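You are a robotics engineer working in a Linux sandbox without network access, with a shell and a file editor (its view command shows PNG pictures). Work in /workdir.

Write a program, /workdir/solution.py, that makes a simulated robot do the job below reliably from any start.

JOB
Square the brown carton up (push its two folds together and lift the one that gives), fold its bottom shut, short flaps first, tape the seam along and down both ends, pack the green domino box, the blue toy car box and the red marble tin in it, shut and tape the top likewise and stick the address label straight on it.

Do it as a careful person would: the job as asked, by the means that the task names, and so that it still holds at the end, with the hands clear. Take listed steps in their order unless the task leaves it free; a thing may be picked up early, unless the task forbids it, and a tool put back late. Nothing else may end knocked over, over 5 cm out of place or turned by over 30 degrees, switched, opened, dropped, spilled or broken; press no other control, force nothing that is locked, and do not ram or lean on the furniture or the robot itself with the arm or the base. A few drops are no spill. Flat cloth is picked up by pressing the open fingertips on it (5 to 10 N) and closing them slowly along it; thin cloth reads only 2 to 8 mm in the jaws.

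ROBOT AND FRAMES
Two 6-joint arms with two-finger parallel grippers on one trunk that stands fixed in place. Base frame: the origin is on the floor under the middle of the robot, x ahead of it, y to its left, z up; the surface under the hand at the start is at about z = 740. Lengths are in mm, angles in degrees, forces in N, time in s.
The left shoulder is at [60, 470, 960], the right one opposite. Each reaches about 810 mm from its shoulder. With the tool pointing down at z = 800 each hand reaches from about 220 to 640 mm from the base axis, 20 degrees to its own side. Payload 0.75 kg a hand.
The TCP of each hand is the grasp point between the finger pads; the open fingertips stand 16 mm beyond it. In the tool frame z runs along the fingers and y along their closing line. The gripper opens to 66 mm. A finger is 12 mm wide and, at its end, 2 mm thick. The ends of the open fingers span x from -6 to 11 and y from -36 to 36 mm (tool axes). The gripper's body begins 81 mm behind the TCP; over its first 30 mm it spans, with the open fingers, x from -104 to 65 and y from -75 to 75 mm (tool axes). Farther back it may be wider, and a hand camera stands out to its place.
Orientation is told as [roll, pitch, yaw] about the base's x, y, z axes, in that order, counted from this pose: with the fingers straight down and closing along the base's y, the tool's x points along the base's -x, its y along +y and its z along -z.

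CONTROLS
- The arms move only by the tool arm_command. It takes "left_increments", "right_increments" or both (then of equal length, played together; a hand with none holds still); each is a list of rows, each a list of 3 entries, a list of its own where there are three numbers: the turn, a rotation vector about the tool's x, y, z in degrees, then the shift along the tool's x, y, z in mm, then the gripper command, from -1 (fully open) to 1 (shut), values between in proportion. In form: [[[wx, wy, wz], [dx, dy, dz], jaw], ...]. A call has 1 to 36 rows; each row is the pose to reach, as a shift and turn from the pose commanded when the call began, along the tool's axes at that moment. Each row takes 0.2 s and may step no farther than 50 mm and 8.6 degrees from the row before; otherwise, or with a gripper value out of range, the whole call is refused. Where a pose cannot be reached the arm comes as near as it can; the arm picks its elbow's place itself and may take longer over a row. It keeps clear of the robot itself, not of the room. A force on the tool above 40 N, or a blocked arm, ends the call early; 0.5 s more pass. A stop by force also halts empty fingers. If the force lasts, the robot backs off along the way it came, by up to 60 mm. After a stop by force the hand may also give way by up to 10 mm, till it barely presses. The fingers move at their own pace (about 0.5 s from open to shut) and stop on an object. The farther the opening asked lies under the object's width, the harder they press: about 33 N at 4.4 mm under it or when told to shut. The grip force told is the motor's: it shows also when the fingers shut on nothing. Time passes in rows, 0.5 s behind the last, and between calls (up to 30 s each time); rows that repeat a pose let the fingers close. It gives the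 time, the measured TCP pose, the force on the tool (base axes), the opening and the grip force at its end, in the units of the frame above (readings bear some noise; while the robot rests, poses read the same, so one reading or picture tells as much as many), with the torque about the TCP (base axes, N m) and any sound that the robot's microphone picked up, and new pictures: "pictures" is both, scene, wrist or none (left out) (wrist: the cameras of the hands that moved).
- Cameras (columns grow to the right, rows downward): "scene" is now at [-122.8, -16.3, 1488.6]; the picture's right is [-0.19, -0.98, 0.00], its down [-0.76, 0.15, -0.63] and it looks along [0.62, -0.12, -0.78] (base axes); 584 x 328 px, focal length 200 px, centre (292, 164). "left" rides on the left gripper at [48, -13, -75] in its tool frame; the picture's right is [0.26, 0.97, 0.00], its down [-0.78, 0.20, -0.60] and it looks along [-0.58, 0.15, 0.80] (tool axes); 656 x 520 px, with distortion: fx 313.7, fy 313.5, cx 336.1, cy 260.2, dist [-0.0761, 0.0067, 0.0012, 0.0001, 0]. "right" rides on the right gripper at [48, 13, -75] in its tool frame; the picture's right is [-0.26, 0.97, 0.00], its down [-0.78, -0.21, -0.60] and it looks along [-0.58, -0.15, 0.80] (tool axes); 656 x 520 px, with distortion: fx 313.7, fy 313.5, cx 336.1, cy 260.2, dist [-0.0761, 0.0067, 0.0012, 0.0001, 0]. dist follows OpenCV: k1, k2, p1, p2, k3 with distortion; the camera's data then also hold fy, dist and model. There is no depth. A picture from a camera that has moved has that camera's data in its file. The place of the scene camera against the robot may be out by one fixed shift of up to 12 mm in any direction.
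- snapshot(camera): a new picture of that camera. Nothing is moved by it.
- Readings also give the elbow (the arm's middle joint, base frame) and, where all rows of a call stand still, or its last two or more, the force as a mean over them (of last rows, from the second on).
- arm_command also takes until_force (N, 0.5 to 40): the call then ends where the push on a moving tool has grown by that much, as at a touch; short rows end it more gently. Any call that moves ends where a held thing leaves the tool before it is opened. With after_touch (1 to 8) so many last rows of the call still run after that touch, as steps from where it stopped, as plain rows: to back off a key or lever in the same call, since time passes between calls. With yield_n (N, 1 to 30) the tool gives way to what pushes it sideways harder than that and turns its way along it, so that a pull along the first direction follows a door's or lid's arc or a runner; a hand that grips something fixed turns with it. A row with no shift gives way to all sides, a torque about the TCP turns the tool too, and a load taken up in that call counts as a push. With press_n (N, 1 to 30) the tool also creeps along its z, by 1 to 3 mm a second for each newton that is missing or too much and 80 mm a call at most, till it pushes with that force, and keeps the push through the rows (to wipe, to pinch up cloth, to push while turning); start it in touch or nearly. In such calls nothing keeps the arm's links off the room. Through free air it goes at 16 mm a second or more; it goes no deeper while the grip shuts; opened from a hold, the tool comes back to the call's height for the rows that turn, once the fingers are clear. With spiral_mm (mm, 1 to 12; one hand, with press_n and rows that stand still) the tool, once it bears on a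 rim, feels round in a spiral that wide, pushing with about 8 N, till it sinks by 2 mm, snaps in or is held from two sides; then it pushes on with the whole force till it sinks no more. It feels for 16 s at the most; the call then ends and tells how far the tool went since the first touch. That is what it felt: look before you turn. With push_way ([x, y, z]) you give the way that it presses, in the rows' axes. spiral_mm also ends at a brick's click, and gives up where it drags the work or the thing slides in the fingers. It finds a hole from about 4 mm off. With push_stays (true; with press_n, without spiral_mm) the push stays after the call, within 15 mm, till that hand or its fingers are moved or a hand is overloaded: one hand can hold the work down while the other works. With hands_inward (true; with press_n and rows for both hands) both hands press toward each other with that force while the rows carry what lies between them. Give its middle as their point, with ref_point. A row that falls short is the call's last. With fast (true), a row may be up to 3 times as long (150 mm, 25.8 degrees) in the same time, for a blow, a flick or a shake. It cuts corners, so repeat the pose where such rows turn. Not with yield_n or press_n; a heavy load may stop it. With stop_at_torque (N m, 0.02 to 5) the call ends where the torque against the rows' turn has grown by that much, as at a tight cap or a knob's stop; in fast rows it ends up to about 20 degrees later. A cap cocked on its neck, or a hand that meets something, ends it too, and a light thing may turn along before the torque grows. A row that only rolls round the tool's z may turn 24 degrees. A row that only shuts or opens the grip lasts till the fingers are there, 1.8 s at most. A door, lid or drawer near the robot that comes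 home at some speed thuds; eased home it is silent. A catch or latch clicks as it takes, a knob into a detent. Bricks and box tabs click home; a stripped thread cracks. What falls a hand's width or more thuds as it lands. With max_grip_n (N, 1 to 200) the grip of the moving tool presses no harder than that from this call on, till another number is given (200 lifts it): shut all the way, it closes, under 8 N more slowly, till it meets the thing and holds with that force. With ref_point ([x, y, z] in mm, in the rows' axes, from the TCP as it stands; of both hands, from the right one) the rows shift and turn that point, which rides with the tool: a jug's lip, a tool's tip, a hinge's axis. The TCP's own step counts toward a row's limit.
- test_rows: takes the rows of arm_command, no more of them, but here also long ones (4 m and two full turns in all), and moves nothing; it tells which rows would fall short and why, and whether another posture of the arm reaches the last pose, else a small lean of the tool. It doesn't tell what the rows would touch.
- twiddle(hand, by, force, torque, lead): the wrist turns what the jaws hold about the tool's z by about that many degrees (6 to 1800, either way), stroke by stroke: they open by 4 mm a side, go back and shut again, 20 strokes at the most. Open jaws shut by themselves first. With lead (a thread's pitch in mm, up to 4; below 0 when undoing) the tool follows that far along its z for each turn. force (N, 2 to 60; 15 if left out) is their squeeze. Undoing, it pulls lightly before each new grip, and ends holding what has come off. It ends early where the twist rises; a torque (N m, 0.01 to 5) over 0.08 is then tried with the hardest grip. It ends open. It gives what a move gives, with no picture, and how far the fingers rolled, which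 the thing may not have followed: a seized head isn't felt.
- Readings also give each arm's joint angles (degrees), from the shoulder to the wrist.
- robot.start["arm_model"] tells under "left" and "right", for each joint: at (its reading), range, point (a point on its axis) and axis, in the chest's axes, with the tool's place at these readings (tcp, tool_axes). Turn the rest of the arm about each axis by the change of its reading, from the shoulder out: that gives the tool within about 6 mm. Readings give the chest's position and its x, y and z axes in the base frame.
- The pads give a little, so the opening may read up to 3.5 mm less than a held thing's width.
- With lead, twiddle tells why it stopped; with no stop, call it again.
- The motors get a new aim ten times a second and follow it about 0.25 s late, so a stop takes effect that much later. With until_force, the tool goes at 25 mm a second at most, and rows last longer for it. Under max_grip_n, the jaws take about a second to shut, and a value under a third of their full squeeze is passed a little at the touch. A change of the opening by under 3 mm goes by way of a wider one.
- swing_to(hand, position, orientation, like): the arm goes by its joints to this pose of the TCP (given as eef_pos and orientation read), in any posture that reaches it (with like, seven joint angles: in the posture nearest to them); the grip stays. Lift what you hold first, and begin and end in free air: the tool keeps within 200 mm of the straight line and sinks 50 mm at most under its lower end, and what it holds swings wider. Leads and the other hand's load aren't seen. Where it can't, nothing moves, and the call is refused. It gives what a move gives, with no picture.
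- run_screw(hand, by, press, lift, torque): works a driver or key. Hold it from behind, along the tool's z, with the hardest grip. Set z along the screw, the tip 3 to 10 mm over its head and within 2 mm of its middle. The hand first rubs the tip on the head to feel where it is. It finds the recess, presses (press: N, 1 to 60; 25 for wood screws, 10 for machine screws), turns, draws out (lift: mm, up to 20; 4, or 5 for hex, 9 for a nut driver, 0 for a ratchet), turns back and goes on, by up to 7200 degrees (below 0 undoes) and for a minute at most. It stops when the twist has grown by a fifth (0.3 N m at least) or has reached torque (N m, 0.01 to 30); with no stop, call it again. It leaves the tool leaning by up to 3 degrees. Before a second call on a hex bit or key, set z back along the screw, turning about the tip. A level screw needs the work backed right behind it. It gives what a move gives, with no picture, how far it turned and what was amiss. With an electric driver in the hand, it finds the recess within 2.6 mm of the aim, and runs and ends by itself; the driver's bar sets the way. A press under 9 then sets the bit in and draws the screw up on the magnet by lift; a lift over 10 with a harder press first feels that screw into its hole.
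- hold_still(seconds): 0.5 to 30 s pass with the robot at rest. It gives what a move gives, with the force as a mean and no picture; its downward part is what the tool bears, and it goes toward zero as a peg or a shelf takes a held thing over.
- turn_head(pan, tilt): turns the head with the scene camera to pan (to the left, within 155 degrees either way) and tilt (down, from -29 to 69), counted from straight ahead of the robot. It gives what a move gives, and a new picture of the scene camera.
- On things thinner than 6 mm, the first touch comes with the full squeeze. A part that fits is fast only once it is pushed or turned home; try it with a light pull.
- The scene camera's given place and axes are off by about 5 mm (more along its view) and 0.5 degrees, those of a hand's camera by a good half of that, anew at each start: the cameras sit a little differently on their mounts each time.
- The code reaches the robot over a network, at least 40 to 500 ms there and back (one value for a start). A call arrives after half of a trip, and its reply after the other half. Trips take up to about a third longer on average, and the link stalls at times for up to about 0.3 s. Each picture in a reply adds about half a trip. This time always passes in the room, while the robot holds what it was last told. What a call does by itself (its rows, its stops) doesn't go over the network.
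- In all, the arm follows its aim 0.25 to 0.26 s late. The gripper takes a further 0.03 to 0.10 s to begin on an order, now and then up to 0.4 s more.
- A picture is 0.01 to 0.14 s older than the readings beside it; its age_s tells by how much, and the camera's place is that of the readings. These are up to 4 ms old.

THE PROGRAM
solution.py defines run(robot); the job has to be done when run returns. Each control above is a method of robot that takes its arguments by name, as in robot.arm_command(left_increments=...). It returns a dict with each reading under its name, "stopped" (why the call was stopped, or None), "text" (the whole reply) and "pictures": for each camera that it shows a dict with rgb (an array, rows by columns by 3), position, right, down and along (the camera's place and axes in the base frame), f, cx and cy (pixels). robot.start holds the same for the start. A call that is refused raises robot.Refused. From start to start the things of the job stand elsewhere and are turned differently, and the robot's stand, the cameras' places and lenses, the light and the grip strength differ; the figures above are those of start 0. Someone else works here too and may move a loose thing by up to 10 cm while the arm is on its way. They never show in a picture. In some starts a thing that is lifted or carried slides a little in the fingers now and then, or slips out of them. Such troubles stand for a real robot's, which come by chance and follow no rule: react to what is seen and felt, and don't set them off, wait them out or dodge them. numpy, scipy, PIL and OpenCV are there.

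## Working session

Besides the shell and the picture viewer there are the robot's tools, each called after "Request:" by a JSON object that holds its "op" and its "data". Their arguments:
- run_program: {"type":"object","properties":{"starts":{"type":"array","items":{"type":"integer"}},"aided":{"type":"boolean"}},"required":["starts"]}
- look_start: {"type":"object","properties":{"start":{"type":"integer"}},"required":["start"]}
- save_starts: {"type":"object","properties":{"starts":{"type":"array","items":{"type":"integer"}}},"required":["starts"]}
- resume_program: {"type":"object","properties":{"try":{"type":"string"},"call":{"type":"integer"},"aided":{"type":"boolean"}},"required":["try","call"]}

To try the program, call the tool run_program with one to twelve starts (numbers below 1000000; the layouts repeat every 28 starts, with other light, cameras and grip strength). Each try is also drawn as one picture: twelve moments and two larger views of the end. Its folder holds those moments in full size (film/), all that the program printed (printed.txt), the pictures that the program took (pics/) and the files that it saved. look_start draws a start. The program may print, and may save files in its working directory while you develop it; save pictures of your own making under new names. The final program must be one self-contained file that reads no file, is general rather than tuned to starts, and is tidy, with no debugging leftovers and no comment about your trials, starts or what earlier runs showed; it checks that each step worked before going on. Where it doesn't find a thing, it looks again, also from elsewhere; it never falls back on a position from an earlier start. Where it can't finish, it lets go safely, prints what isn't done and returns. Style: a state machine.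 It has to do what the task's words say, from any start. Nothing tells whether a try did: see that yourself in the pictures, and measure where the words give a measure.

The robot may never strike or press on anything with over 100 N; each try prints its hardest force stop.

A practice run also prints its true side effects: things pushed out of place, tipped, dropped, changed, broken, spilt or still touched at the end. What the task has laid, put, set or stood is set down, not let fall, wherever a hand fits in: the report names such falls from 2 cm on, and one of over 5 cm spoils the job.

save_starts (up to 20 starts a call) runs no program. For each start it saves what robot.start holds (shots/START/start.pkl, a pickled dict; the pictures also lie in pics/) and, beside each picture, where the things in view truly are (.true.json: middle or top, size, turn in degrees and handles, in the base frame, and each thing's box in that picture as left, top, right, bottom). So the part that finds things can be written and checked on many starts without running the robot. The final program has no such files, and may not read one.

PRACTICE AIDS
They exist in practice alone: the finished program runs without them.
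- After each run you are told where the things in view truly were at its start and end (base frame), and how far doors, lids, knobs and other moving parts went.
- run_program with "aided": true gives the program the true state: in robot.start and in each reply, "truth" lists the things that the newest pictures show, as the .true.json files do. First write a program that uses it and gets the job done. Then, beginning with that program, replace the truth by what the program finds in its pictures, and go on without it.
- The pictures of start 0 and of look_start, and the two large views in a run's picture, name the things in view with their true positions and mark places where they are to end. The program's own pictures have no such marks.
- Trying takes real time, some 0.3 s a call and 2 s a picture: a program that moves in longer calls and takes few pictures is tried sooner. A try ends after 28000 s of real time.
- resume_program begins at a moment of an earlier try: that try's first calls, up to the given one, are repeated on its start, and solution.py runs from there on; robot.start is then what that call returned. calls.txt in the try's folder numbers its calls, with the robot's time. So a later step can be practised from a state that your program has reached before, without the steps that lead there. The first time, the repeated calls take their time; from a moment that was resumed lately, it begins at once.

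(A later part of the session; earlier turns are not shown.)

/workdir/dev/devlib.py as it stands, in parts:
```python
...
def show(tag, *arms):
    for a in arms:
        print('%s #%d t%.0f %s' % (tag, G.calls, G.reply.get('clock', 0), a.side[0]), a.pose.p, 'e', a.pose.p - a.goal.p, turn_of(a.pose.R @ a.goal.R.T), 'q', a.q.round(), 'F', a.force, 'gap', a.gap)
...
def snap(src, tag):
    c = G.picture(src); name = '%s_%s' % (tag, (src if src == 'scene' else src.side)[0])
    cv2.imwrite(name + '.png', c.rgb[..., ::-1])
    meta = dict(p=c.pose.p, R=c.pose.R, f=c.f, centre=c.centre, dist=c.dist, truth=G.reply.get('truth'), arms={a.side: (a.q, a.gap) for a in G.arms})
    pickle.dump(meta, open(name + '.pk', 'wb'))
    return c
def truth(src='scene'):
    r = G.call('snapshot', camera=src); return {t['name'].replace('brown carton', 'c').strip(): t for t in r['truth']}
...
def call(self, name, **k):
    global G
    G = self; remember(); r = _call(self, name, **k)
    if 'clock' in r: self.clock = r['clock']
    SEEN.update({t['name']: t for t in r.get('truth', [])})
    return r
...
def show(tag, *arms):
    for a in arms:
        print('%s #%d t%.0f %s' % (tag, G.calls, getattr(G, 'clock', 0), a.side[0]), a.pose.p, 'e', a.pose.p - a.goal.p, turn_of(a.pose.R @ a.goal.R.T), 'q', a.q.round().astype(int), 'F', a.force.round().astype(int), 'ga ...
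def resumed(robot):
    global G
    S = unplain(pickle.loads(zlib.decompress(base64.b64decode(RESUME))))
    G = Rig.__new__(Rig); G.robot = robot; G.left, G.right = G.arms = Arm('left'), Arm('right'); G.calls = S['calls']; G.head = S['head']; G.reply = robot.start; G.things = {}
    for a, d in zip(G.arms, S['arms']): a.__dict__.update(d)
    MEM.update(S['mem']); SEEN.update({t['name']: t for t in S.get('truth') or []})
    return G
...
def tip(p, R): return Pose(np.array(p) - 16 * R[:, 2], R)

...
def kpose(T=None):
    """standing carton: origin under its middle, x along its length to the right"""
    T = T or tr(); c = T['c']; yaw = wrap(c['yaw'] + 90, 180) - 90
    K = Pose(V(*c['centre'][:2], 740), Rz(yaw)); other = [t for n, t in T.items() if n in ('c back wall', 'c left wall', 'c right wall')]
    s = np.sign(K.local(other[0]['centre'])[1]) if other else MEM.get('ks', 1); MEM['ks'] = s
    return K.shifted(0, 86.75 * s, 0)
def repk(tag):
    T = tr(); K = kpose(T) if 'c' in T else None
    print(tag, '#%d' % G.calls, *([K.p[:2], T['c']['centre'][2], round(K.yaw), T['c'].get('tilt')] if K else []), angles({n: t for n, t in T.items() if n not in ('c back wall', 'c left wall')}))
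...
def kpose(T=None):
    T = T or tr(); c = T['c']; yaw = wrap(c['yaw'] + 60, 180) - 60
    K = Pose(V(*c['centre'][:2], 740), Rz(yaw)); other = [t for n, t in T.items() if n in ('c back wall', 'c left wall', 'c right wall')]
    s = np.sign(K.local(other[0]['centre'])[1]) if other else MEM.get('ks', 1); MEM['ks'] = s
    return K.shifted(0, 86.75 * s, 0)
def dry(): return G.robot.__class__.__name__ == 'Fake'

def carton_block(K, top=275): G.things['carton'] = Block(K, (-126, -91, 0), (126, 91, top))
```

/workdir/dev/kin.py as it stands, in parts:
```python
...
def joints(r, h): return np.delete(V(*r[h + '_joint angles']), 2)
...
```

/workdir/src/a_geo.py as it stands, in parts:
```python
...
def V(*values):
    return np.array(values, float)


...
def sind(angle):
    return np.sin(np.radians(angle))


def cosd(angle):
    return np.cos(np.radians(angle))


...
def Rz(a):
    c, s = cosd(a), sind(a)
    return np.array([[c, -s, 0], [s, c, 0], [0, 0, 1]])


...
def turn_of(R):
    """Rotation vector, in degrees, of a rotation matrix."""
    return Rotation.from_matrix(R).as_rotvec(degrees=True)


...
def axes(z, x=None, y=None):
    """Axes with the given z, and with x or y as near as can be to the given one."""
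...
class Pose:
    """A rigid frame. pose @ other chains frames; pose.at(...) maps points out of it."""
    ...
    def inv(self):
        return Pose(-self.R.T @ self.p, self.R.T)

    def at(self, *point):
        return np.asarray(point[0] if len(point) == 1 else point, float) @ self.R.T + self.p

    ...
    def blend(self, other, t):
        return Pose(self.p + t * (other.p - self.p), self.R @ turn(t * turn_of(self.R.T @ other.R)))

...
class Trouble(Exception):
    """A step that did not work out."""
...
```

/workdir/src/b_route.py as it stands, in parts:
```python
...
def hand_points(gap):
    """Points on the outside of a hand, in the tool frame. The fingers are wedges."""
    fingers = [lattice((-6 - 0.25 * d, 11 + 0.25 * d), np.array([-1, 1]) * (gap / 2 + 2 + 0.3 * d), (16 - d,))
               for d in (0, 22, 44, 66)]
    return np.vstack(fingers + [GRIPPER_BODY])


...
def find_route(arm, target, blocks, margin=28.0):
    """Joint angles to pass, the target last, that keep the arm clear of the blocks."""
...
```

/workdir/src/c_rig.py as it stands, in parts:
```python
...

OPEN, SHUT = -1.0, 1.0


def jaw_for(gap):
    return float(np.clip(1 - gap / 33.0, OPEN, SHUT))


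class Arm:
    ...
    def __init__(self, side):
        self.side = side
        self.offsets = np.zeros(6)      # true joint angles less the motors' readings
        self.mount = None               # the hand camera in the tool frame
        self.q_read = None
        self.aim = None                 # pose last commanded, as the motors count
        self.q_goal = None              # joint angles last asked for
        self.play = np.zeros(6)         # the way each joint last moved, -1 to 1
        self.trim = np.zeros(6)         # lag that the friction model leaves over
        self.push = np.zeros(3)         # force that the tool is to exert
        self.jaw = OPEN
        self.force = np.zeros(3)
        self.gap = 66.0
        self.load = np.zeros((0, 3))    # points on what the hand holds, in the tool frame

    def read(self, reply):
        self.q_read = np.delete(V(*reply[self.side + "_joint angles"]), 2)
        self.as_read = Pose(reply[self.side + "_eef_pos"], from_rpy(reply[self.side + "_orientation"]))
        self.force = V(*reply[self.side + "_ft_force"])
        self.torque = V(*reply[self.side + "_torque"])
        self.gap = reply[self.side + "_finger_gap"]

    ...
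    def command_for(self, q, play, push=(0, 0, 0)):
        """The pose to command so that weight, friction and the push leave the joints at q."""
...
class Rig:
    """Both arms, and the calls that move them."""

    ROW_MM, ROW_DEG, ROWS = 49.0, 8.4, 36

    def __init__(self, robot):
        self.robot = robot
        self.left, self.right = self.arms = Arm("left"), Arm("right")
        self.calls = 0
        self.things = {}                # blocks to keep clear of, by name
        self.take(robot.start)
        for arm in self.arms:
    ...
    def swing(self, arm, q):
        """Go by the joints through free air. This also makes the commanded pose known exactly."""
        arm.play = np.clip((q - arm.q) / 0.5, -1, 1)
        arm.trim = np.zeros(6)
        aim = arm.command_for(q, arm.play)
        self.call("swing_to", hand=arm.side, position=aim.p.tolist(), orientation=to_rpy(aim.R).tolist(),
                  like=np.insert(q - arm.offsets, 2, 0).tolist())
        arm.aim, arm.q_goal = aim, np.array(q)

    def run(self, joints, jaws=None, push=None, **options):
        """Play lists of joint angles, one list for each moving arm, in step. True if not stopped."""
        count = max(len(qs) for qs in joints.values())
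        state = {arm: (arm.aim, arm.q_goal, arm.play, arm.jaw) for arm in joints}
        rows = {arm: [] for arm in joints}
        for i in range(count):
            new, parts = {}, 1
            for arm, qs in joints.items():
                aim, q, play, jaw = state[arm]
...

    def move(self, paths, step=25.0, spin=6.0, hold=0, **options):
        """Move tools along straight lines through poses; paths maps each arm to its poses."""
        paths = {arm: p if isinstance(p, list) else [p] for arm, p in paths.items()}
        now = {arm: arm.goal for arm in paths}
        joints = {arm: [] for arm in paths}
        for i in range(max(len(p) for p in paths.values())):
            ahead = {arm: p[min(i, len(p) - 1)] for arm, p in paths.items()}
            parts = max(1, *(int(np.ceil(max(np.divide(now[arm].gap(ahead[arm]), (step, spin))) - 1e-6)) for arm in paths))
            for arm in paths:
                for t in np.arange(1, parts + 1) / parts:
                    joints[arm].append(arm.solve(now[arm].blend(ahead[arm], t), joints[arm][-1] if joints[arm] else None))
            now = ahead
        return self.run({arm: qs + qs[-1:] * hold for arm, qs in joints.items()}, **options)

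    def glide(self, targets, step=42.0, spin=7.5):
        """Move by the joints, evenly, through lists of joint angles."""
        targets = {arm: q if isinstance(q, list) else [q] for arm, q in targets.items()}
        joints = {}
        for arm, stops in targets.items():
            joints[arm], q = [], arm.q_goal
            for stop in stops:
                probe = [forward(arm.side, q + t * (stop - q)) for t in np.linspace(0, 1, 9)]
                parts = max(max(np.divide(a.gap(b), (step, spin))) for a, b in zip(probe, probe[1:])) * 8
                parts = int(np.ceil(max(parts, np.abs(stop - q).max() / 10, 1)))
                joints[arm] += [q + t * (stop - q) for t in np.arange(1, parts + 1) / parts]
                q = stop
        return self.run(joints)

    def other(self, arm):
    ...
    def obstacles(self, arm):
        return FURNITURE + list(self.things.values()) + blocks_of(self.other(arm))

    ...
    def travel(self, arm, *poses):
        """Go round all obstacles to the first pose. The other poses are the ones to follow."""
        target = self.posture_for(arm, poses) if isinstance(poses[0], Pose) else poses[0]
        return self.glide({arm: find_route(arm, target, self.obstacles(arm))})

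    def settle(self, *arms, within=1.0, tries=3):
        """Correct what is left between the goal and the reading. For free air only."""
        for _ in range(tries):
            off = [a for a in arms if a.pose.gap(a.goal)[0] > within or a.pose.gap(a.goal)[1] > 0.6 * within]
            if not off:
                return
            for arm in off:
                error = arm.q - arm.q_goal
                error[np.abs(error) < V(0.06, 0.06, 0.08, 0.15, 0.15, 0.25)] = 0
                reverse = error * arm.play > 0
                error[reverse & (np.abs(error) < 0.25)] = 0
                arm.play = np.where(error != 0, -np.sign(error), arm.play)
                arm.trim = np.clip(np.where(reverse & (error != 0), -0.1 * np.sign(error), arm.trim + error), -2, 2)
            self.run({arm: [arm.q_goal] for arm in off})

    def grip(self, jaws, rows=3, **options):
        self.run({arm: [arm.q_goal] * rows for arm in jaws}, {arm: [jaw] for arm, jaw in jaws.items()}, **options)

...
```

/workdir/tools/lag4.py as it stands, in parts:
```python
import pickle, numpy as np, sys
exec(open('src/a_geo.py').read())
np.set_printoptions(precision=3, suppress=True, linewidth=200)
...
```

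Request:
{"op": "resume_program", "data": {"try": "027_start7", "call": 107, "aided": true}}

```text
start 7: the program ran to its end; ended at 282 s after 29 calls; force stops 0; side effects: none; picture: runs/038_start7/film.png
truly, at the start (base frame, mm): brown carton middle [426.0, -65.0, 742.0], turned -90.0 degrees; green domino box middle [370.0, 183.0, 758.0], turned 28.0 degrees; brown carton inside top [381.0, -65.0, 828.0], turned -90.0 degrees; blue toy car box middle [471.0, 357.0, 760.0], turned -71.0 degrees; red marble tin middle [294.0, -446.0, 766.0], turned -81.0 degrees; address label middle [579.0, 170.0, 815.0], turned -119.0 degrees; brown carton front bottom flap middle [332.0, -65.0, 742.0], turned to 0.0 degrees (shut 90.0, open 0.0); brown carton left bottom flap middle [336.0, -29.0, 749.0], turned to 0.0 degrees (shut 90.0, open 0.0); brown carton back bottom flap middle [332.0, -234.0, 752.0], turned to 0.0 degrees (shut 90.0, open 0.0); brown carton left wall middle [426.0, -30.0, 749.0], turned to 2.0 degrees (shut 90.0, open 0.0); brown carton back wall middle [425.0, -235.0, 752.0], turned to 178.0 degrees (shut 90.0, open 0.0); brown carton front top flap middle [520.0, -65.0, 742.0], turned to 0.0 degrees (shut 90.0, open 0.0); brown carton left top flap middle [516.0, -30.0, 749.0], turned to 0.0 degrees (shut 90.0, open 0.0); brown carton back top flap middle [519.0, -235.0, 752.0], turned to 0.0 degrees (shut 90.0, open 0.0); label feeder middle [607.0, 154.0, 777.0], turned -119.0 degrees; red tape gun middle [521.0, -446.0, 769.0], turned -10.0 degrees
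truly, at the end (base frame, mm): brown carton middle [324.0, -133.0, 876.0], turned -27.0 degrees; green domino box middle [368.0, 216.0, 758.0], turned 5.0 degrees; brown carton inside top [364.0, -56.0, 921.0], turned -27.0 degrees; blue toy car box middle [471.0, 357.0, 760.0], turned -71.0 degrees; red marble tin middle [294.0, -446.0, 766.0], turned -81.0 degrees; address label middle [579.0, 170.0, 815.0], turned -119.0 degrees; brown carton left bottom flap middle [292.0, -18.0, 921.0], turned to 93.1 degrees (shut 90.0, open 0.0); brown carton back bottom flap middle [399.0, 24.0, 970.0], turned to -1.3 degrees (shut 90.0, open 0.0); brown carton right bottom flap middle [432.0, -93.0, 912.0], turned to 105.0 degrees (shut 90.0, open 0.0); brown carton left wall middle [253.0, 1.0, 876.0], turned to 91.7 degrees (shut 90.0, open 0.0); brown carton right wall middle [470.0, -111.0, 876.0], turned to 91.7 degrees (shut 90.0, open 0.0); brown carton front bottom flap middle [323.0, -134.0, 970.0], turned to -1.3 degrees (shut 90.0, open 0.0); brown carton back wall middle [399.0, 23.0, 876.0], turned to 88.3 degrees (shut 90.0, open 0.0); brown carton left top flap middle [254.0, 1.0, 787.0], turned to 1.2 degrees (shut 90.0, open 0.0); brown carton right top flap middle [470.0, -111.0, 787.0], turned to -0.0 degrees (shut 90.0, open 0.0); brown carton back top flap middle [399.0, 23.0, 783.0], turned to 0.2 degrees (shut 90.0, open 0.0)
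truly, parts that move: brown carton front bottom flap turns from 90 (shut) to 0 (open) degrees: 0 at the start, -3.6 to 0.8 on the way, -1.3 at the end; brown carton left bottom flap turns from 90 (shut) to 0 (open) degrees: 0 at the start, 0 to 154 on the way, 93.1 at the end; brown carton back bottom flap turns from 90 (shut) to 0 (open) degrees: 0 at the start, -1.5 to 0 on the way, -1.3 at the end; brown carton left wall turns from 90 (shut) to 0 (open) degrees: 2 at the start, 2 to 94.2 on the way, 91.7 at the end; brown carton back wall turns from 90 (shut) to 0 (open) degrees: 178 at the start, 85.8 to 178 on the way, 88.3 at the end; brown carton front top flap turns from 90 (shut) to 0 (open) degrees: 0 at the start, -1.6 to 0.8 on the way, 0.7 at the end; brown carton left top flap turns from 90 (shut) to 0 (open) degrees: 0 at the start, 0 to 1.5 on the way, 1.2 at the end; brown carton back top flap turns from 90 (shut) to 0 (open) degrees: 0 at the start, 0 to 1.1 on the way, 0.2 at the end
```

```bash
cd /workdir && tools/last 190
```

```text
19:28:28
/workdir/runs/038_start7
start #108 [372.7 -54.5] 876.0 -89 90 fb=1 ft=-1 rw=88
travel #110 [372.7 -54.5] 876.0 -89 90 fb=1 ft=-1 rw=88
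travel #111 [372.7 -54.5] 876.0 -89 90 fb=1 ft=-1 rw=88
in 150 #112 [373.7 -50.5] 876.0 -89 90 fb=1 ft=-1 lb=17 rb=18 rw=87
in 130 #113 [376.7 -46.5] 877.0 -91 90 fb=1 ft=-1 lb=30 rb=26 rw=86
in 115 #114 [376.7 -33.5] 876.0 -91 90 fb=-0 lb=52 rb=27 rw=87
in 103 #115 [374.8  -8. ] 876.0 -90 90 fb=-1 lb=33 rb=21 rw=87
centred #116 [376.7  37.5] 877.0 -91 90 fb=-1 lb=32 lt=1 rb=23 rw=85
down #117 [379.7  38.5] 876.0 -91 90 bb=-1 fb=-4 ft=-2 lb=59 lt=1 rb=43 rw=86
up after 30 s #119 [376.7  37.5] 876.0 -91 90 bb=-2 fb=-2 lb=35 lt=1 rb=27 rw=86
down #121 [375.6  65.5] 876.0 -87 90 bb=-1 fb=-1 lb=146 lt=2 rb=140 rw=92
down #121 t261 l [395.9 138.  913.7] e [ 1.5 -2.2  5.2] [-0.7 -0.7 -0.4] q [ 49  19  94 -13  57  54] F [ 0 -2  7] gap 65.6
down #121 t261 r [389.8 -61.7 913.6] e [-1.   4.1  5.1] [ 0.7 -0.7  0.4] q [ 56  30  76 -14  65  61] F [2 4 7] gap 66.2
gap 45 #124 [372.5  53.1] 876.0 -86 90 bb=-1 fb=-1 ft=1 lb=149 rb=150 rw=94
    [(43.9, 0.1), (45.8, 2.7)]
gap 30 #125 [371.5  46.1] 877.0 -86 90 bb=-1 fb=-1 ft=1 lb=151 rb=156 rw=94
    [(29.0, 0.1), (30.6, 2.8)]
gap 20 #126 [371.5  44.1] 878.0 -86 90 bb=-1 fb=-1 ft=1 lb=152 rb=167 rw=94
    [(18.9, 0.0), (20.5, 2.9)]
gap 12 #127 [370.5  42.1] 878.0 -86 90 bb=-1 fb=-1 ft=1 lb=152 rb=172 rw=94
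    [(11.0, 0.1), (12.6, 4.0)]
pinched #127 t268 l [391.7 147.7 911.4] e [-2.9 -8.5  2.9] [-0.9 -0.1 -0.7] q [ 49  18  96 -13  55  53] F [  5 -14  -1] gap 11.0
pinched #127 t268 r [386.1 -74.  911.5] e [-4.4  7.7  3.1] [ 0.9 -0.3  1. ] q [ 55  28  80 -13  63  60] F [ 5 15 -2] gap 12.6
lifted #129 [373.5  41.1] 879.0 -86 83 bb=-1 fb=-1 ft=1 lb=154 rb=172 rw=94
turned #130 [376.4 -64.9] 877.0 -30 85 bb=-1 fb=-1 ft=1 lb=153 rb=172 rw=94
set #131 [376.4 -67.9] 877.0 -30 90 bb=-1 fb=-1 ft=1 lb=152 rb=172 rw=94
open #132 [362.4 -57.9] 876.0 -30 90 bb=-1 fb=-1 ft=1 lb=152 rb=159 rw=91
up #133 [363.4 -55.7] 876.0 -27 90 bb=-1 fb=-1 ft=1 lb=93 rb=105 rw=92
out #135 [363.4 -55.7] 876.0 -27 90 bb=-1 fb=-1 lb=93 lt=1 rb=105 rw=92
```

```bash
cd /workdir && sed -i 's/(gap \/ 2 + 2 + 0.3 \* d)/(gap \/ 2 + 2 + min(0.45 * d, 24))/' src/b_route.py && cat > dev/e20.py <<'EOF'
def main(robot):
    g = resumed(robot); L, R = g.arms
    truth(); K = Pose((370, -60, 740), Rz(-90)) if dry() else kpose(); u = K.R[:, 0]; repk('start')
    def hand(s, phi, r=62, off=0):
        lean = np.interp(phi, (0, 90, 135), (32, 22, 8))
        n = V(s * cosd(phi), 0, sind(phi))
        p = V(s * 122, 0, 183) + r * V(-s * sind(phi), 0, cosd(phi)) + n * (1.75 + off + 6 * abs(cosd(phi + lean)))
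        return tip(K.at(p), axes(K.R @ V(-s * sind(lean), 0, -cosd(lean)), x=-s * u))
    both = lambda *a, **k: {L: hand(-1, *a, **k), R: hand(1, *a, **k)}
    def sweep(a, b, off=0):
        path = [both(p, off=off) for p in np.linspace(a, b, int(abs(b - a) / 9) + 2)]
        g.move({arm: [p[arm] for p in path] for arm in g.arms})
    t0 = None
    for n in (1, 1, 2, 4):
        sweep(60, 115); repk('top')
        for i in range(n): g.call('hold_still', seconds=30)
        repk('held %d' % n); sweep(115, 60, 3); repk('  rest'); g.call('hold_still', seconds=5); repk('  5s')
    g.call('hold_still', seconds=30); repk('  35s')
EOF
tools/mk e20.py 027 128 && tools/dry
```

```text
027_start7
built 19:29:01

dry {'left': {'slack': 34, 'q5': 67}, 'right': {'slack': 47, 'q5': 58}} calls 150
```

Request:
{"op": "resume_program", "data": {"try": "027_start7", "call": 128, "aided": true}}

```text
start 7: the program ran to its end; ended at 597 s after 22 calls; force stops 0; side effects: none; picture: runs/039_start7/film.png
truly, at the start (base frame, mm): brown carton middle [426.0, -65.0, 742.0], turned -90.0 degrees; green domino box middle [370.0, 183.0, 758.0], turned 28.0 degrees; brown carton inside top [381.0, -65.0, 828.0], turned -90.0 degrees; blue toy car box middle [471.0, 357.0, 760.0], turned -71.0 degrees; red marble tin middle [294.0, -446.0, 766.0], turned -81.0 degrees; address label middle [579.0, 170.0, 815.0], turned -119.0 degrees; brown carton front bottom flap middle [332.0, -65.0, 742.0], turned to 0.0 degrees (shut 90.0, open 0.0); brown carton left bottom flap middle [336.0, -29.0, 749.0], turned to 0.0 degrees (shut 90.0, open 0.0); brown carton back bottom flap middle [332.0, -234.0, 752.0], turned to 0.0 degrees (shut 90.0, open 0.0);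 brown carton left wall middle [426.0, -30.0, 749.0], turned to 2.0 degrees (shut 90.0, open 0.0); brown carton back wall middle [425.0, -235.0, 752.0], turned to 178.0 degrees (shut 90.0, open 0.0); brown carton front top flap middle [520.0, -65.0, 742.0], turned to 0.0 degrees (shut 90.0, open 0.0); brown carton left top flap middle [516.0, -30.0, 749.0], turned to 0.0 degrees (shut 90.0, open 0.0); brown carton back top flap middle [519.0, -235.0, 752.0], turned to 0.0 degrees (shut 90.0, open 0.0); label feeder middle [607.0, 154.0, 777.0], turned -119.0 degrees; red tape gun middle [521.0, -446.0, 769.0], turned -10.0 degrees
truly, at the end (base frame, mm): brown carton middle [286.0, -48.0, 876.0], turned -90.0 degrees; green domino box middle [370.0, 183.0, 758.0], turned 28.0 degrees; brown carton inside top [372.0, -48.0, 921.0], turned -90.0 degrees; blue toy car box middle [471.0, 357.0, 760.0], turned -71.0 degrees; red marble tin middle [294.0, -446.0, 766.0], turned -81.0 degrees; address label middle [579.0, 170.0, 815.0], turned -119.0 degrees; brown carton right bottom flap middle [374.0, -133.0, 939.0], turned to 69.0 degrees (shut 90.0, open 0.0); brown carton left bottom flap middle [371.0, 30.0, 939.0], turned to 68.1 degrees (shut 90.0, open 0.0); brown carton right wall middle [373.0, -173.0, 876.0], turned to 87.7 degrees (shut 90.0, open 0.0); brown carton left wall middle [372.0, 70.0, 876.0], turned to 87.7 degrees (shut 90.0, open 0.0); brown carton back bottom flap middle [459.0, -54.0, 970.0], turned to -0.2 degrees (shut 90.0, open 0.0); brown carton front bottom flap middle [286.0, -48.0, 970.0], turned to -0.0 degrees (shut 90.0, open 0.0); brown carton back wall middle [459.0, -54.0, 876.0], turned to 92.3 degrees (shut 90.0, open 0.0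); brown carton right top flap middle [373.0, -173.0, 787.0], turned to -0.0 degrees (shut 90.0, open 0.0); brown carton left top flap middle [372.0, 70.0, 787.0], turned to -0.0 degrees (shut 90.0, open 0.0); brown carton back top flap middle [459.0, -54.0, 783.0], turned to 0.3 degrees (shut 90.0, open 0.0)
truly, parts that move: brown carton front bottom flap turns from 90 (shut) to 0 (open) degrees: 0 at the start, 0 to 0.3 on the way, -0 at the end; brown carton left bottom flap turns from 90 (shut) to 0 (open) degrees: 0 at the start, 0 to 114 on the way, 68.1 at the end; brown carton back bottom flap turns from 90 (shut) to 0 (open) degrees: 0 at the start, -0.2 to 0 on the way, -0.2 at the end; brown carton left wall turns from 90 (shut) to 0 (open) degrees: 2 at the start, 2 to 87.9 on the way, 87.7 at the end; brown carton back wall turns from 90 (shut) to 0 (open) degrees: 178 at the start, 92.1 to 178 on the way, 92.3 at the end; brown carton front top flap turns from 90 (shut) to 0 (open) degrees: 0 at the start, 0 to 1.4 on the way, 1.3 at the end; brown carton left top flap turns from 90 (shut) to 0 (open) degrees: 0 at the start, 0 to 0 on the way, -0 at the end; brown carton back top flap turns from 90 (shut) to 0 (open) degrees: 0 at the start, 0 to 1.3 on the way, 0.3 at the end
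```

```bash
cd /workdir && tools/last 190
```

```text
19:32:59
/workdir/runs/039_start7
start #129 [372.8 -50. ] 876.0 -90 90 ft=1 lb=68 rb=69 rw=88
top #130 [373.8 -50. ] 876.0 -90 90 bt=1 lb=111 rb=111 rw=88
held 1 #131 [373.8 -50. ] 876.0 -90 90 bt=1 lb=112 rb=111 rw=88
  rest #132 [372.8 -50. ] 876.0 -90 90 bt=1 lb=68 rb=69 rw=88
  5s #133 [372.8 -50. ] 876.0 -90 90 bt=1 lb=68 rb=69 rw=88
top #134 [372.8 -49. ] 876.0 -90 90 bt=1 lb=110 rb=111 rw=88
held 1 #135 [372.8 -49. ] 876.0 -90 90 bt=1 lb=112 rb=111 rw=88
  rest #136 [372.8 -49. ] 876.0 -90 90 bt=1 lb=68 rb=69 rw=88
  5s #137 [372.8 -49. ] 876.0 -90 90 ft=1 lb=68 rb=69 rw=88
top #138 [372.8 -49. ] 876.0 -90 90 bt=1 lb=110 rb=110 rw=88
held 2 #140 [372.8 -49. ] 876.0 -90 90 bt=1 lb=114 rb=112 rw=88
  rest #141 [372.8 -49. ] 876.0 -90 90 ft=1 lb=68 rb=69 rw=88
  5s #142 [372.8 -49. ] 876.0 -90 90 lb=68 rb=69 rw=88
top #143 [372.8 -48. ] 876.0 -90 90 bt=1 lb=110 rb=111 rw=88
held 4 #147 [372.8 -48. ] 876.0 -90 90 bt=0 lb=114 rb=112 rw=88
  rest #148 [372.8 -48. ] 876.0 -90 90 ft=1 lb=68 rb=69 rw=88
  5s #149 [372.8 -48. ] 876.0 -90 90 lb=68 rb=69 rw=88
  35s #150 [372.8 -48. ] 876.0 -90 90 lb=68 rb=69 rw=88
```

```bash
cd /workdir && cat > dev/e21.py <<'EOF'
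def main(robot):
    g = resumed(robot); L, R = g.arms
    truth(); K = Pose((372.7, -54.5, 740), Rz(-89)) if dry() else kpose(); repk("start"); H = 183
    lean = 15
    def hand(K, s, u, z): return tip(K.at(s * u, 20, z), axes(K.R @ V(0, sind(lean), -cosd(lean)), x=K.R @ V(0, -1, 0)))
    two = lambda K, *a: {L: hand(K, -1, *a), R: hand(K, 1, *a)}
    def arc(phi, r=50, off=0):
        thick = np.interp(phi, (0, 24, 90), (18, 4, 2)) + off
        return two(K, 122 - r * sind(phi) + 33 + thick * cosd(phi), H + r * cosd(phi) + 2 * sind(phi))
    def along(poses, **k): g.move({a: [p[a] for p in poses] for a in poses[0]}, **k)
    g.grip({L: OPEN, R: OPEN}); carton_block(K)
    P = arc(0, off=20)
    for a in g.arms: g.travel(a, P[a])
    along([arc(p) for p in np.arange(0, 91, 9)], step=10); repk('90')
    along([arc(p) for p in np.arange(99, 127, 9)], step=10); repk('126'); show('down', L, R)
    gap = 21; d = 29
    g.move(two(K, 124.5 - gap / 2, H - d), jaws={a: [jaw_for(gap)] for a in g.arms}, step=4, hold=2); repk('pinch'); print('   ', [(a.gap, g.reply[a.side + '_grip_force']) for a in g.arms])
    K2 = Pose((380, -70, 740), Rz(-35)); u = 124.5 - gap / 2
    along([two(K.blend(K2, t), u, H - d) for t in np.linspace(0, 1, 13)[1:]]); repk('turned'); show('turned', L, R)
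    g.move(two(K2, 112, H - d), jaws={a: [jaw_for(40)] for a in g.arms}, hold=1); repk('open')
    g.move(two(K2, 112, H + 30), step=10); repk('up'); g.move(two(K2, 130, H + 115), jaws={L: [SHUT], R: [SHUT]}); truth(); repk('out'); snap('scene', 'out')
    K = K2 if dry() else kpose(); carton_block(K)
    def long(s, phi, r=55, off=0, u=-30):
        ln = 28
        p = V(u, s * 87, H + 4) + r * V(0, -s * sind(phi), cosd(phi)) + (1.75 + off + 8 * max(cosd(phi + ln), 0)) * V(0, s * cosd(phi), sind(phi))
        return tip(K.at(p), axes(K.R @ V(0, -s * sind(ln), -cosd(ln)), x=K.R @ V(0, -s, 0)))
    both = lambda *a, **k: {L: long(1, *a, **k), R: long(-1, *a, **k)}
    for a in g.arms: g.travel(a, both(0, off=25)[a], both(90)[a])
    along([both(p) for p in np.arange(0, 46, 9)], step=10); repk('45')
    along([both(p) for p in np.arange(54, 100, 9)], step=10); repk('99'); show('flat', L, R); snap('scene', 'flat')
    along([both(p, off=4) for p in np.arange(90, 29, -10)] + [both(30, off=50)], step=12); truth(); repk('rest'); snap('scene', 'rest')
EOF
tools/mk e21.py 027 107 && tools/dry
```

```text
027_start7
built 19:35:02
up #117 
Traceback (most recent call last):
  File "solution.py", line 636, in dev_run
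    try: main(robot)
         ~~~~^^^^^^^
  File "solution.py", line 692, in main
    g.move(two(K2, 112, H + 30), step=10); repk('up'); g.move(two(K2, 130, H + 115), jaws={L: [SHUT], R: [SHUT]}); truth(); repk('out'); snap('scene', 'out')
                                                       ~~~~~~^^^^^^^^^^^^^^^^^^^^^^^^^^^^^^^^^^^^^^^^^^^^^^^^^^^^
  File "solution.py", line 440, in move
    joints[arm].append(arm.solve(now[arm].blend(ahead[arm], t), joints[arm][-1] if joints[arm] else None))
                       ~~~~~~~~~^^^^^^^^^^^^^^^^^^^^^^^^^^^^^^^^^^^^^^^^^^^^^^^^^^^^^^^^^^^^^^^^^^^^^^^^^
  File "solution.py", line 343, in solve
    raise Trouble("the %s hand cannot reach %s" % (self.side, np.round(pose.p)))
Trouble: the left hand cannot reach [ 283.   18. 1053.]
dry {'left': {'slack': 22, 'q5': 66}, 'right': {'slack': 37, 'q5': 55}} calls 117
```

Request:
{"op": "resume_program", "data": {"try": "027_start7", "call": 107, "aided": true}}

```text
start 7: the program ran to its end; ended at 228 s after 10 calls; force stops 0; side effects: none; picture: runs/040_start7/film.png
truly, at the start (base frame, mm): brown carton middle [426.0, -65.0, 742.0], turned -90.0 degrees; green domino box middle [370.0, 183.0, 758.0], turned 28.0 degrees; brown carton inside top [381.0, -65.0, 828.0], turned -90.0 degrees; blue toy car box middle [471.0, 357.0, 760.0], turned -71.0 degrees; red marble tin middle [294.0, -446.0, 766.0], turned -81.0 degrees; address label middle [579.0, 170.0, 815.0], turned -119.0 degrees; brown carton front bottom flap middle [332.0, -65.0, 742.0], turned to 0.0 degrees (shut 90.0, open 0.0); brown carton left bottom flap middle [336.0, -29.0, 749.0], turned to 0.0 degrees (shut 90.0, open 0.0); brown carton back bottom flap middle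 [332.0, -234.0, 752.0], turned to 0.0 degrees (shut 90.0, open 0.0); brown carton left wall middle [426.0, -30.0, 749.0], turned to 2.0 degrees (shut 90.0, open 0.0); brown carton back wall middle [425.0, -235.0, 752.0], turned to 178.0 degrees (shut 90.0, open 0.0); brown carton front top flap middle [520.0, -65.0, 742.0], turned to 0.0 degrees (shut 90.0, open 0.0); brown carton left top flap middle [516.0, -30.0, 749.0], turned to 0.0 degrees (shut 90.0, open 0.0); brown carton back top flap middle [519.0, -235.0, 752.0], turned to 0.0 degrees (shut 90.0, open 0.0); label feeder middle [607.0, 154.0, 777.0], turned -119.0 degrees; red tape gun middle [521.0, -446.0, 769.0], turned -10.0 degrees
truly, at the end (base frame, mm): brown carton middle [323.0, -128.0, 876.0], turned -43.0 degrees; green domino box middle [370.0, 183.0, 758.0], turned 28.0 degrees; brown carton inside top [382.0, -65.0, 921.0], turned -43.0 degrees; blue toy car box middle [471.0, 357.0, 760.0], turned -71.0 degrees; red marble tin middle [294.0, -446.0, 766.0], turned -81.0 degrees; address label middle [579.0, 170.0, 815.0], turned -119.0 degrees; brown carton left bottom flap middle [325.0, -14.0, 930.0], turned to 80.3 degrees (shut 90.0, open 0.0); brown carton right bottom flap middle [443.0, -120.0, 928.0], turned to 83.6 degrees (shut 90.0, open 0.0); brown carton left wall middle [295.0, 16.0, 876.0], turned to 87.7 degrees (shut 90.0, open 0.0); brown carton right wall middle [473.0, -150.0, 876.0], turned to 87.7 degrees (shut 90.0, open 0.0); brown carton back bottom flap middle [447.0, -5.0, 970.0], turned to -1.4 degrees (shut 90.0, open 0.0); brown carton front bottom flap middle [322.0, -129.0, 970.0], turned to -1.4 degrees (shut 90.0, open 0.0); brown carton back wall middle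 [446.0, -6.0, 876.0], turned to 92.3 degrees (shut 90.0, open 0.0); brown carton left top flap middle [295.0, 16.0, 787.0], turned to 0.0 degrees (shut 90.0, open 0.0); brown carton right top flap middle [473.0, -150.0, 787.0], turned to -0.0 degrees (shut 90.0, open 0.0); brown carton back top flap middle [446.0, -6.0, 783.0], turned to 0.7 degrees (shut 90.0, open 0.0)
truly, parts that move: brown carton front bottom flap turns from 90 (shut) to 0 (open) degrees: 0 at the start, -1.5 to 0.8 on the way, -1.4 at the end; brown carton left bottom flap turns from 90 (shut) to 0 (open) degrees: 0 at the start, 0 to 145.3 on the way, 80.3 at the end; brown carton back bottom flap turns from 90 (shut) to 0 (open) degrees: 0 at the start, -1.5 to 0 on the way, -1.4 at the end; brown carton left wall turns from 90 (shut) to 0 (open) degrees: 2 at the start, 2 to 88.5 on the way, 87.7 at the end; brown carton back wall turns from 90 (shut) to 0 (open) degrees: 178 at the start, 91.5 to 178 on the way, 92.3 at the end; brown carton front top flap turns from 90 (shut) to 0 (open) degrees: 0 at the start, -0.6 to 1.6 on the way, 0.6 at the end; brown carton left top flap turns from 90 (shut) to 0 (open) degrees: 0 at the start, 0 to 0 on the way, 0 at the end; brown carton back top flap turns from 90 (shut) to 0 (open) degrees: 0 at the start, 0 to 0.7 on the way, 0.7 at the end
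```

```bash
cd /workdir && tools/last 190
```

```text
19:35:43
/workdir/runs/040_start7
start #108 [372.7 -54.5] 876.0 -89 90 fb=1 ft=-1 rw=88
90 #112 [376.7 -49.5] 876.0 -91 90 bb=-2 fb=-2 lb=88 rb=88 rw=88
126 #113 [374.7 -49.5] 876.0 -91 90 bb=-2 fb=-2 ft=2 lb=117 rb=124 rw=88
down #113 t220 l [389.3  58.  919.6] e [ 2.6 -1.2  8.9] [-0.9 -0.7  0.1] q [ 56  30  74 -14  66  62] F [ 5 -9  3] gap 66.0
down #113 t220 r [ 391.8 -165.7  915.1] e [1.2 1.8 4.5] [ 0.4 -0.6  0.2] q [ 47  15  99 -13  55  53] F [0 2 7] gap 66.2
  #114 stopped in row 3 (left hand): the held thing left the tool; the commanded pose is now the measured one
pinch #114 [374.7 -50.5] 876.0 -91 90 bb=-2 fb=-2 lb=138 rb=150 rw=88
    [(24.3, 1.7), (21.1, 4.9)]
  #115 stopped in row 2 (right hand): the held thing left the tool; the commanded pose is now the measured one
turned #115 [376.7 -51.5] 876.0 -89 90 bb=-1 fb=-1 ft=1 lb=145 rb=146 rw=88
turned #115 t223 l [385.5  59.3 913.5] e [0. 0. 0.] [0. 0. 0.] q [ 56  31  75 -14  67  63] F [ 1 -2  0] gap 22.9
turned #115 t223 r [ 396.1 -167.7  912.8] e [0. 0. 0.] [0. 0. 0.] q [ 47  16  99 -13  54  53] F [4 4 2] gap 23.7
open #116 [380.2 -63.6] 876.0 -43 90 bb=-1 fb=-1 ft=1 lb=114 rb=123 rw=88
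up #117 [382.2 -64.6] 876.0 -43 90 bb=-1 fb=-1 ft=1 lb=80 rb=84 rw=88
Traceback (most recent call last):
  File "solution.py", line 636, in dev_run
    try: main(robot)
         ~~~~^^^^^^^
  File "solution.py", line 692, in main
    g.move(two(K2, 112, H + 30), step=10); repk('up'); g.move(two(K2, 130, H + 115), jaws={L: [SHUT], R: [SHUT]}); truth(); repk('out'); snap('scene', 'out')
                                                       ~~~~~~^^^^^^^^^^^^^^^^^^^^^^^^^^^^^^^^^^^^^^^^^^^^^^^^^^^^
  File "solution.py", line 440, in move
    joints[arm].append(arm.solve(now[arm].blend(ahead[arm], t), joints[arm][-1] if joints[arm] else None))
                       ~~~~~~~~~^^^^^^^^^^^^^^^^^^^^^^^^^^^^^^^^^^^^^^^^^^^^^^^^^^^^^^^^^^^^^^^^^^^^^^^^^
  File "solution.py", line 343, in solve
    raise Trouble("the %s hand cannot reach %s" % (self.side, np.round(pose.p)))
<run_path>.Trouble: the left hand cannot reach [ 283.   18. 1053.]
```

```bash
cd /workdir && cat tools/errs.py; python3 tools/errs.py 040 l 108 114; python3 tools/errs.py 040 r 108 114; python3 tools/errs.py 037 l 109 114
```

```text
exec(open('/workdir/tools/b2.py').read())
H=pickle.load(open(glob.glob('/workdir/runs/%s*/hist.pk'%sys.argv[1])[0],'rb')); k0,k1=int(sys.argv[3]),int(sys.argv[4])
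for k,S in H.items():
    if not k0<=k<=k1: continue
    a=unplain(S)['arms'][sys.argv[2]=='r']; q=a['q_read']+a['offsets']; qa=nearest_posture(a['side'],a['aim'],a['q_read'])
    print(k,q.round().astype(int),'err',q-a['q_goal'],'lag',a['q_read']-qa,'play',a['play'],'dp',forward(a['side'],q).p-forward(a['side'],a['q_goal']).p,'F',a['force'].round().astype(int))
108 [ 26  36 121 114  80 -69] err [-0.2  0.   0.4  0.4  0.1 -0.6] lag [ 0.3  2.4 -0.1  0.3 -0.5  0. ] play [-1. -1.  1. -1.  1. -1.] dp [ 1.   2.2 -1.1] F [ 4 -3 -5]
109 [ 26  36 121 114  80 -69] err [-0.2 -0.1  0.5  0.3  0.2 -0.6] lag [ 0.2  2.4 -0.2 -0.  -0.3 -0.1] play [-1. -1.  1. -1.  1. -1.] dp [ 0.2  2.3 -0.5] F [ 3 -2 -6]
110 [ 50  15  85 -12  71  55] err [-0.2 -0.   0.   0.3  0.  -0.1] lag [-0.4  2.4  0.7  0.6 -0.2 -0.3] play [ 1. -1. -1. -1.  1.  1.] dp [0.2 0.5 0.1] F [ 1 -1 -4]
111 [ 51  15  85 -13  71  55] err [ 0.2 -0.2 -0.4 -0.2  0.2  0.1] lag [ 0.   2.2  0.3  0.1  0.  -0.1] play [ 1. -1. -1. -1.  1.  1.] dp [-0.3 -1.5  4.3] F [ 1 -1 -2]
112 [ 56  31  69 -14  72  61] err [-0.4 -0.5  0.  -0.4  0.1 -0. ] lag [-0.6 -0.2 -0.1 -0.1  0.4 -0.2] play [ 1.  1.  1. -1. -1.  1.] dp [4.2 3.3 4.5] F [1 2 7]
113 [ 56  30  74 -14  66  62] err [-0.1 -0.7 -0.4 -0.1 -0.   0. ] lag [ 0.1  2.1 -0.5  0.1  0.3 -0.2] play [-1. -1.  1. -1. -1.  1.] dp [ 2.6 -1.2  8.9] F [ 5 -9  3]
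114 [ 56  30  75 -14  66  62] err [0. 0. 0. 0. 0. 0.] lag [ 0.1  1.9 -0.2  0.1  0.1 -0.1] play [-1. -1.  1. -1. -1.  1.] dp [0. 0. 0.] F [ 0 -3  3]
108 [  6  34 128  95  89 -71] err [ 0.1  0.2 -0.3 -0.1  0.4  0.1] lag [ 0.3  2.  -0.4  0.1 -0.4  0.4] play [-1. -1.  1. -1.  1. -1.] dp [0.2 0.4 0.7] F [ 5  1 -5]
109 [  6  33 128  95  89 -71] err [ 0.1 -0.1 -0.2 -0.4  0.5  0.1] lag [ 0.3  1.9 -0.5 -0.4 -0.2  0.3] play [-1. -1.  1. -1.  1. -1.] dp [-1.   0.4  2.3] F [ 4  1 -5]
110 [  6  33 128  95  89 -71] err [-0.  -0.2 -0.1 -0.4  0.5  0.1] lag [ 0.2  1.8 -0.4 -0.4 -0.2  0.3] play [-1. -1.  1. -1.  1. -1.] dp [-1.  -0.2  2.6] F [ 2  1 -4]
111 [ 38   1 103 -10  64  40] err [-0.2  0.  -0.   0.5  0.1 -0.5] lag [-0.4  2.1  0.7  0.7 -0.1 -0.7] play [ 1. -1. -1. -1.  1.  1.] dp [-0.1 -0.2 -0.2] F [ 0  0 -4]
112 [ 48  14  95 -13  61  52] err [-0.4 -0.4 -0.1 -0.6  0.1  0.1] lag [-0.6 -0.2 -0.3 -0.3  0.5 -0.1] play [ 1.  1.  1. -1. -1.  1.] dp [ 3.6 -3.2  4. ] F [ 2 -3  6]
113 [ 47  15  99 -13  55  53] err [ 0.1 -0.4 -0.2 -0.2 -0.1  0.1] lag [ 0.3 -0.2 -0.4  0.   0.2 -0.1] play [-1.  1.  1. -1. -1.  1.] dp [1.2 1.8 4.5] F [0 2 7]
114 [ 47  16 100 -13  55  53] err [0. 0. 0. 0. 0. 0.] lag [-0.1  0.  -0.   0.   0.1  0. ] play [-1.  1.  1. -1. -1.  1.] dp [0. 0. 0.] F [1 2 3]
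109 [ 23  19 124 109  76 -56] err [-0.1 -0.1  0.4  0.2 -0.3 -0.2] lag [ 0.2  2.2 -0.   0.1 -0.1 -0.4] play [-1. -1.  1. -1. -1.  1.] dp [-0.1  1.1 -1.5] F [ 4 -2 -4]
110 [ 51  16  84 -12  71  55] err [-0.1 -0.2  0.1  0.6 -0.2 -0.3] lag [-0.3  2.3  0.8  0.9  0.2 -0.5] play [ 1. -1. -1. -1. -1.  1.] dp [-0.6 -0.5  0.5] F [ 0 -1 -2]
111 [ 51  16  83 -12  71  55] err [-0.  -0.2 -0.1  0.2 -0.2 -0.2] lag [-0.2  2.3  0.6  0.5  0.2 -0.4] play [ 1. -1. -1. -1. -1.  1.] dp [ 0.3 -1.   1.9] F [ 0  0 -1]
112 [ 51  16  83 -13  71  55] err [ 0.1 -0.2 -0.3 -0.1 -0.2  0. ] lag [-0.1  2.3  0.4  0.3  0.2 -0.2] play [ 1. -1.  1. -1. -1.  1.] dp [ 1.  -1.6  3.3] F [ 1  0 -3]
113 [ 51  16  83 -13  71  55] err [ 0.1 -0.3 -0.1 -0.3 -0.2  0.1] lag [-0.1  2.2 -0.2  0.1  0.2 -0.1] play [ 1. -1.  1. -1. -1.  1.] dp [ 1.  -0.5  3.1] F [ 5 -5  0]
114 [ 57  30  62 -14  80  59] err [-0.2 -0.1  0.1 -0.7  0.1  0.1] lag [-0.3  0.2  0.8 -0.3 -0.1 -0.1] play [ 1.  1. -1. -1.  1.  1.] dp [2.8 2.8 1.1] F [-5  9 -3]
```

```bash
cd /workdir && python3 - <<'EOF'
s=open('src/c_rig.py').read()
a=s.index('    def run('); b=s.index('    def move(')
s=s[:a]+'''    def run(self, joints, jaws=None, push=None, rest=False, **options):
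        """Play lists of joint angles, one list for each moving arm, in step. True if not stopped.

        jaws gives lists of gripper commands likewise, push the forces to build up on the way.
        With rest the command ends in the middle of the friction, where the joints do not creep.
        """
        count = max(len(qs) for qs in joints.values())
        plan = {}
        for arm, qs in joints.items():
            grips, force = (jaws or {}).get(arm, [arm.jaw]), (push or {}).get(arm, arm.push)
            plan[arm] = [(qs[min(i, len(qs) - 1)], grips[min(i, len(grips) - 1)],
                          arm.push + (force - arm.push) * min(i + 1, count) / count, i < count + 2)
                         for i in range(count + 3 * rest)]
        done, slips = 0, 0
        while done < count + 3 * rest:
            rows, reached = self.rows_for({arm: steps[done:] for arm, steps in plan.items()})
            stop = self.send(rows, options)
            if not stop:
                done += reached[-1]
                continue
            # Fingers that only brush past card count as holding it, so this stop can be idle.
            slips += 1
            if "left the tool" not in stop or slips > 8 or any(len(arm.load) and arm.gap < 1.5 for arm in joints):
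                return False
            row = re.search(r"row (\\d+)", stop)
            done += ([0] + reached)[min(int(row.group(1)) - 1, len(reached))] if row else 0
        return True

    def rows_for(self, plan):
        """Rows for one call, and for each row how many steps of the plan are done after it."""
        last = {arm: Row(arm.aim, arm.q_goal, arm.play, arm.jaw, arm.push) for arm in plan}
        rows, reached = {arm: [] for arm in plan}, []
        for i, steps in enumerate(zip(*plan.values())):
            new, parts = {}, 1
            for arm, (q, jaw, force, moving) in zip(plan, steps):
                play = np.clip(last[arm].play + (q - last[arm].q) / 0.15, -1, 1) * moving
                arm.trim = arm.trim * np.exp(-np.abs(q - last[arm].q) / 4)
                new[arm] = Row(arm.command_for(q, play, force), q, play, jaw, force)
                parts = max(parts, *np.ceil(np.divide(last[arm].aim.gap(new[arm].aim), self.ROW)).astype(int))
            if len(reached) + parts > self.ROWS and reached:
                break
            for arm in plan:
                rows[arm] += [new[arm]._replace(aim=last[arm].aim.blend(new[arm].aim, t))
                              for t in np.arange(1, parts + 1) / parts]
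            reached += [i] * (parts - 1) + [i + 1]
            last = new
        return rows, reached

    def send(self, rows, options):
        """One call of arm_command. Gives the reason if it was stopped."""
        arguments = dict(options, pictures="none")
        for arm, arm_rows in rows.items():
            steps = [(arm.aim.inv() @ row.aim, row.jaw) for row in arm_rows]
            arguments[arm.side + "_increments"] = [[turn_of(s.R).tolist(), s.p.tolist(), float(jaw)] for s, jaw in steps]
        reply = self.call("arm_command", **arguments)
        for arm, arm_rows in rows.items():
            if reply["stopped"]:
                row = min(arm_rows, key=lambda r: sum(r.aim.gap(arm.as_read)))
                arm.aim, arm.q_goal, arm.jaw, arm.push, arm.unsure = arm.as_read, arm.q, row.jaw, np.zeros(3), True
            else:
                arm.aim, arm.q_goal, arm.play, arm.jaw, arm.push = arm_rows[-1]
        return reply["stopped"] and "%s %s" % (reply["stopped"], reply["text"])

'''+s[b:]
s=s.replace("ROW_MM, ROW_DEG, ROWS = 49.0, 8.4, 36","ROW, ROWS = (49.0, 8.4), 36")
s=s.replace("OPEN, SHUT = -1.0, 1.0\n","OPEN, SHUT = -1.0, 1.0\nRow = namedtuple(\"Row\", \"aim q play jaw push\")\n")
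s=s.replace("        self.q_goal = None ","        self.unsure = False             # whether a stop has left that pose in doubt\n        self.q_goal = None ")
s=s.replace("arm.aim, arm.q_goal = aim, np.array(q)","arm.aim, arm.q_goal, arm.unsure = aim, np.array(q), False")
s=s.replace("def glide(self, targets, step=42.0, spin=7.5):","def glide(self, targets, step=42.0, spin=7.5, **options):").replace("        return self.run(joints)\n","        return self.run(joints, **options)\n")
s=s.replace("""        return self.glide({arm: find_route(arm, target, self.obstacles(arm))})
""","""        if not self.glide({arm: find_route(arm, target, self.obstacles(arm))}, rest=not arm.unsure):
            raise Trouble("the %s arm was stopped on its way" % arm.side)
        if arm.unsure:
            self.swing(arm, target)
""")
s=s.replace("within=1.0, tries=3","within=2.5, tries=2").replace("0.6 * within","0.4 * within")
s=s.replace("self.run({arm: [arm.q_goal] for arm in off})","self.run({arm: [arm.q_goal] for arm in off}, rest=True)")
s=s.replace("        arm.play = np.clip((q - arm.q) / 0.5, -1, 1)\n","        arm.play = np.clip(np.trunc((q - arm.q) / 0.3), -1, 1)\n")
open('src/c_rig.py','w').write(s)
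s=open('src/a_geo.py').read()
s="import re\nfrom collections import namedtuple\n\n"+s
open('src/a_geo.py','w').write(s)
s=open('tools/dry').read()
s=s.replace("clear(arm, [x[1] for x in r])","clear(arm, [x[1] for x in r])")
open('tools/dry','w').write(s)
s=open('dev/e21.py').read()
s=s.replace("gap = 21; d = 29","gap = 15; d = 30").replace("g.move(two(K2, 130, H + 115), jaws={L: [SHUT], R: [SHUT]})","g.move(two(K2, 150, H + 60), jaws={L: [SHUT], R: [SHUT]})")
s=s.replace("K = K2 if dry() else kpose(); carton_block(K)","K = K2 if dry() else kpose(); carton_block(K)\n    for a, s in ((L, -1), (R, 1)): g.move({a: a.goal + 20 * s * K.R[:, 0]})")
open('dev/e21.py','w').write(s)
EOF
tools/mk e21.py 027 107 && tools/dry
```

```text
027_start7
built 19:37:38
out #119 
Traceback (most recent call last):
  File "solution.py", line 658, in dev_run
    try: main(robot)
         ~~~~^^^^^^^
  File "solution.py", line 722, in main
    for a in g.arms: g.travel(a, both(0, off=25)[a], both(90)[a])
                     ~~~~~~~~^^^^^^^^^^^^^^^^^^^^^^^^^^^^^^^^^^^^
  File "solution.py", line 501, in travel
    target = self.posture_for(arm, poses) if isinstance(poses[0], Pose) else poses[0]
             ~~~~~~~~~~~~~~~~^^^^^^^^^^^^
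  File "solution.py", line 496, in posture_for
    raise Trouble("the %s hand cannot reach %s" % (arm.side, np.round(poses[0].p)))
Trouble: the right hand cannot reach [ 282. -158.  996.]
dry {'left': {'slack': 10, 'q5': 66}, 'right': {'slack': 31, 'q5': 54}} calls 123
```

```bash
cd /workdir && python3 - <<'EOF'
s=open('dev/e21.py').read()
s=s.replace("        ln = 28\n","        ln = 28 if s > 0 else 35\n").replace("x=K.R @ V(0, -s, 0)))\n    both","x=K.R @ (V(0, -1, 0) if s > 0 else V(-1, 0, 0))))\n    both").replace("phi, r=55, off=0, u=-30","phi, r=50, off=0, u=-30").replace("off + 8 * max(cosd(phi + ln), 0)","off + (8 if s > 0 else 2) * max(cosd(phi + ln), 0)")
open('dev/e21.py','w').write(s)
EOF
tools/mk e21.py 027 107 && tools/dry
```

```text
027_start7
built 19:37:57

dry {'left': {'slack': 10, 'q5': 66}, 'right': {'slack': 31, 'q5': 22}} calls 130
```

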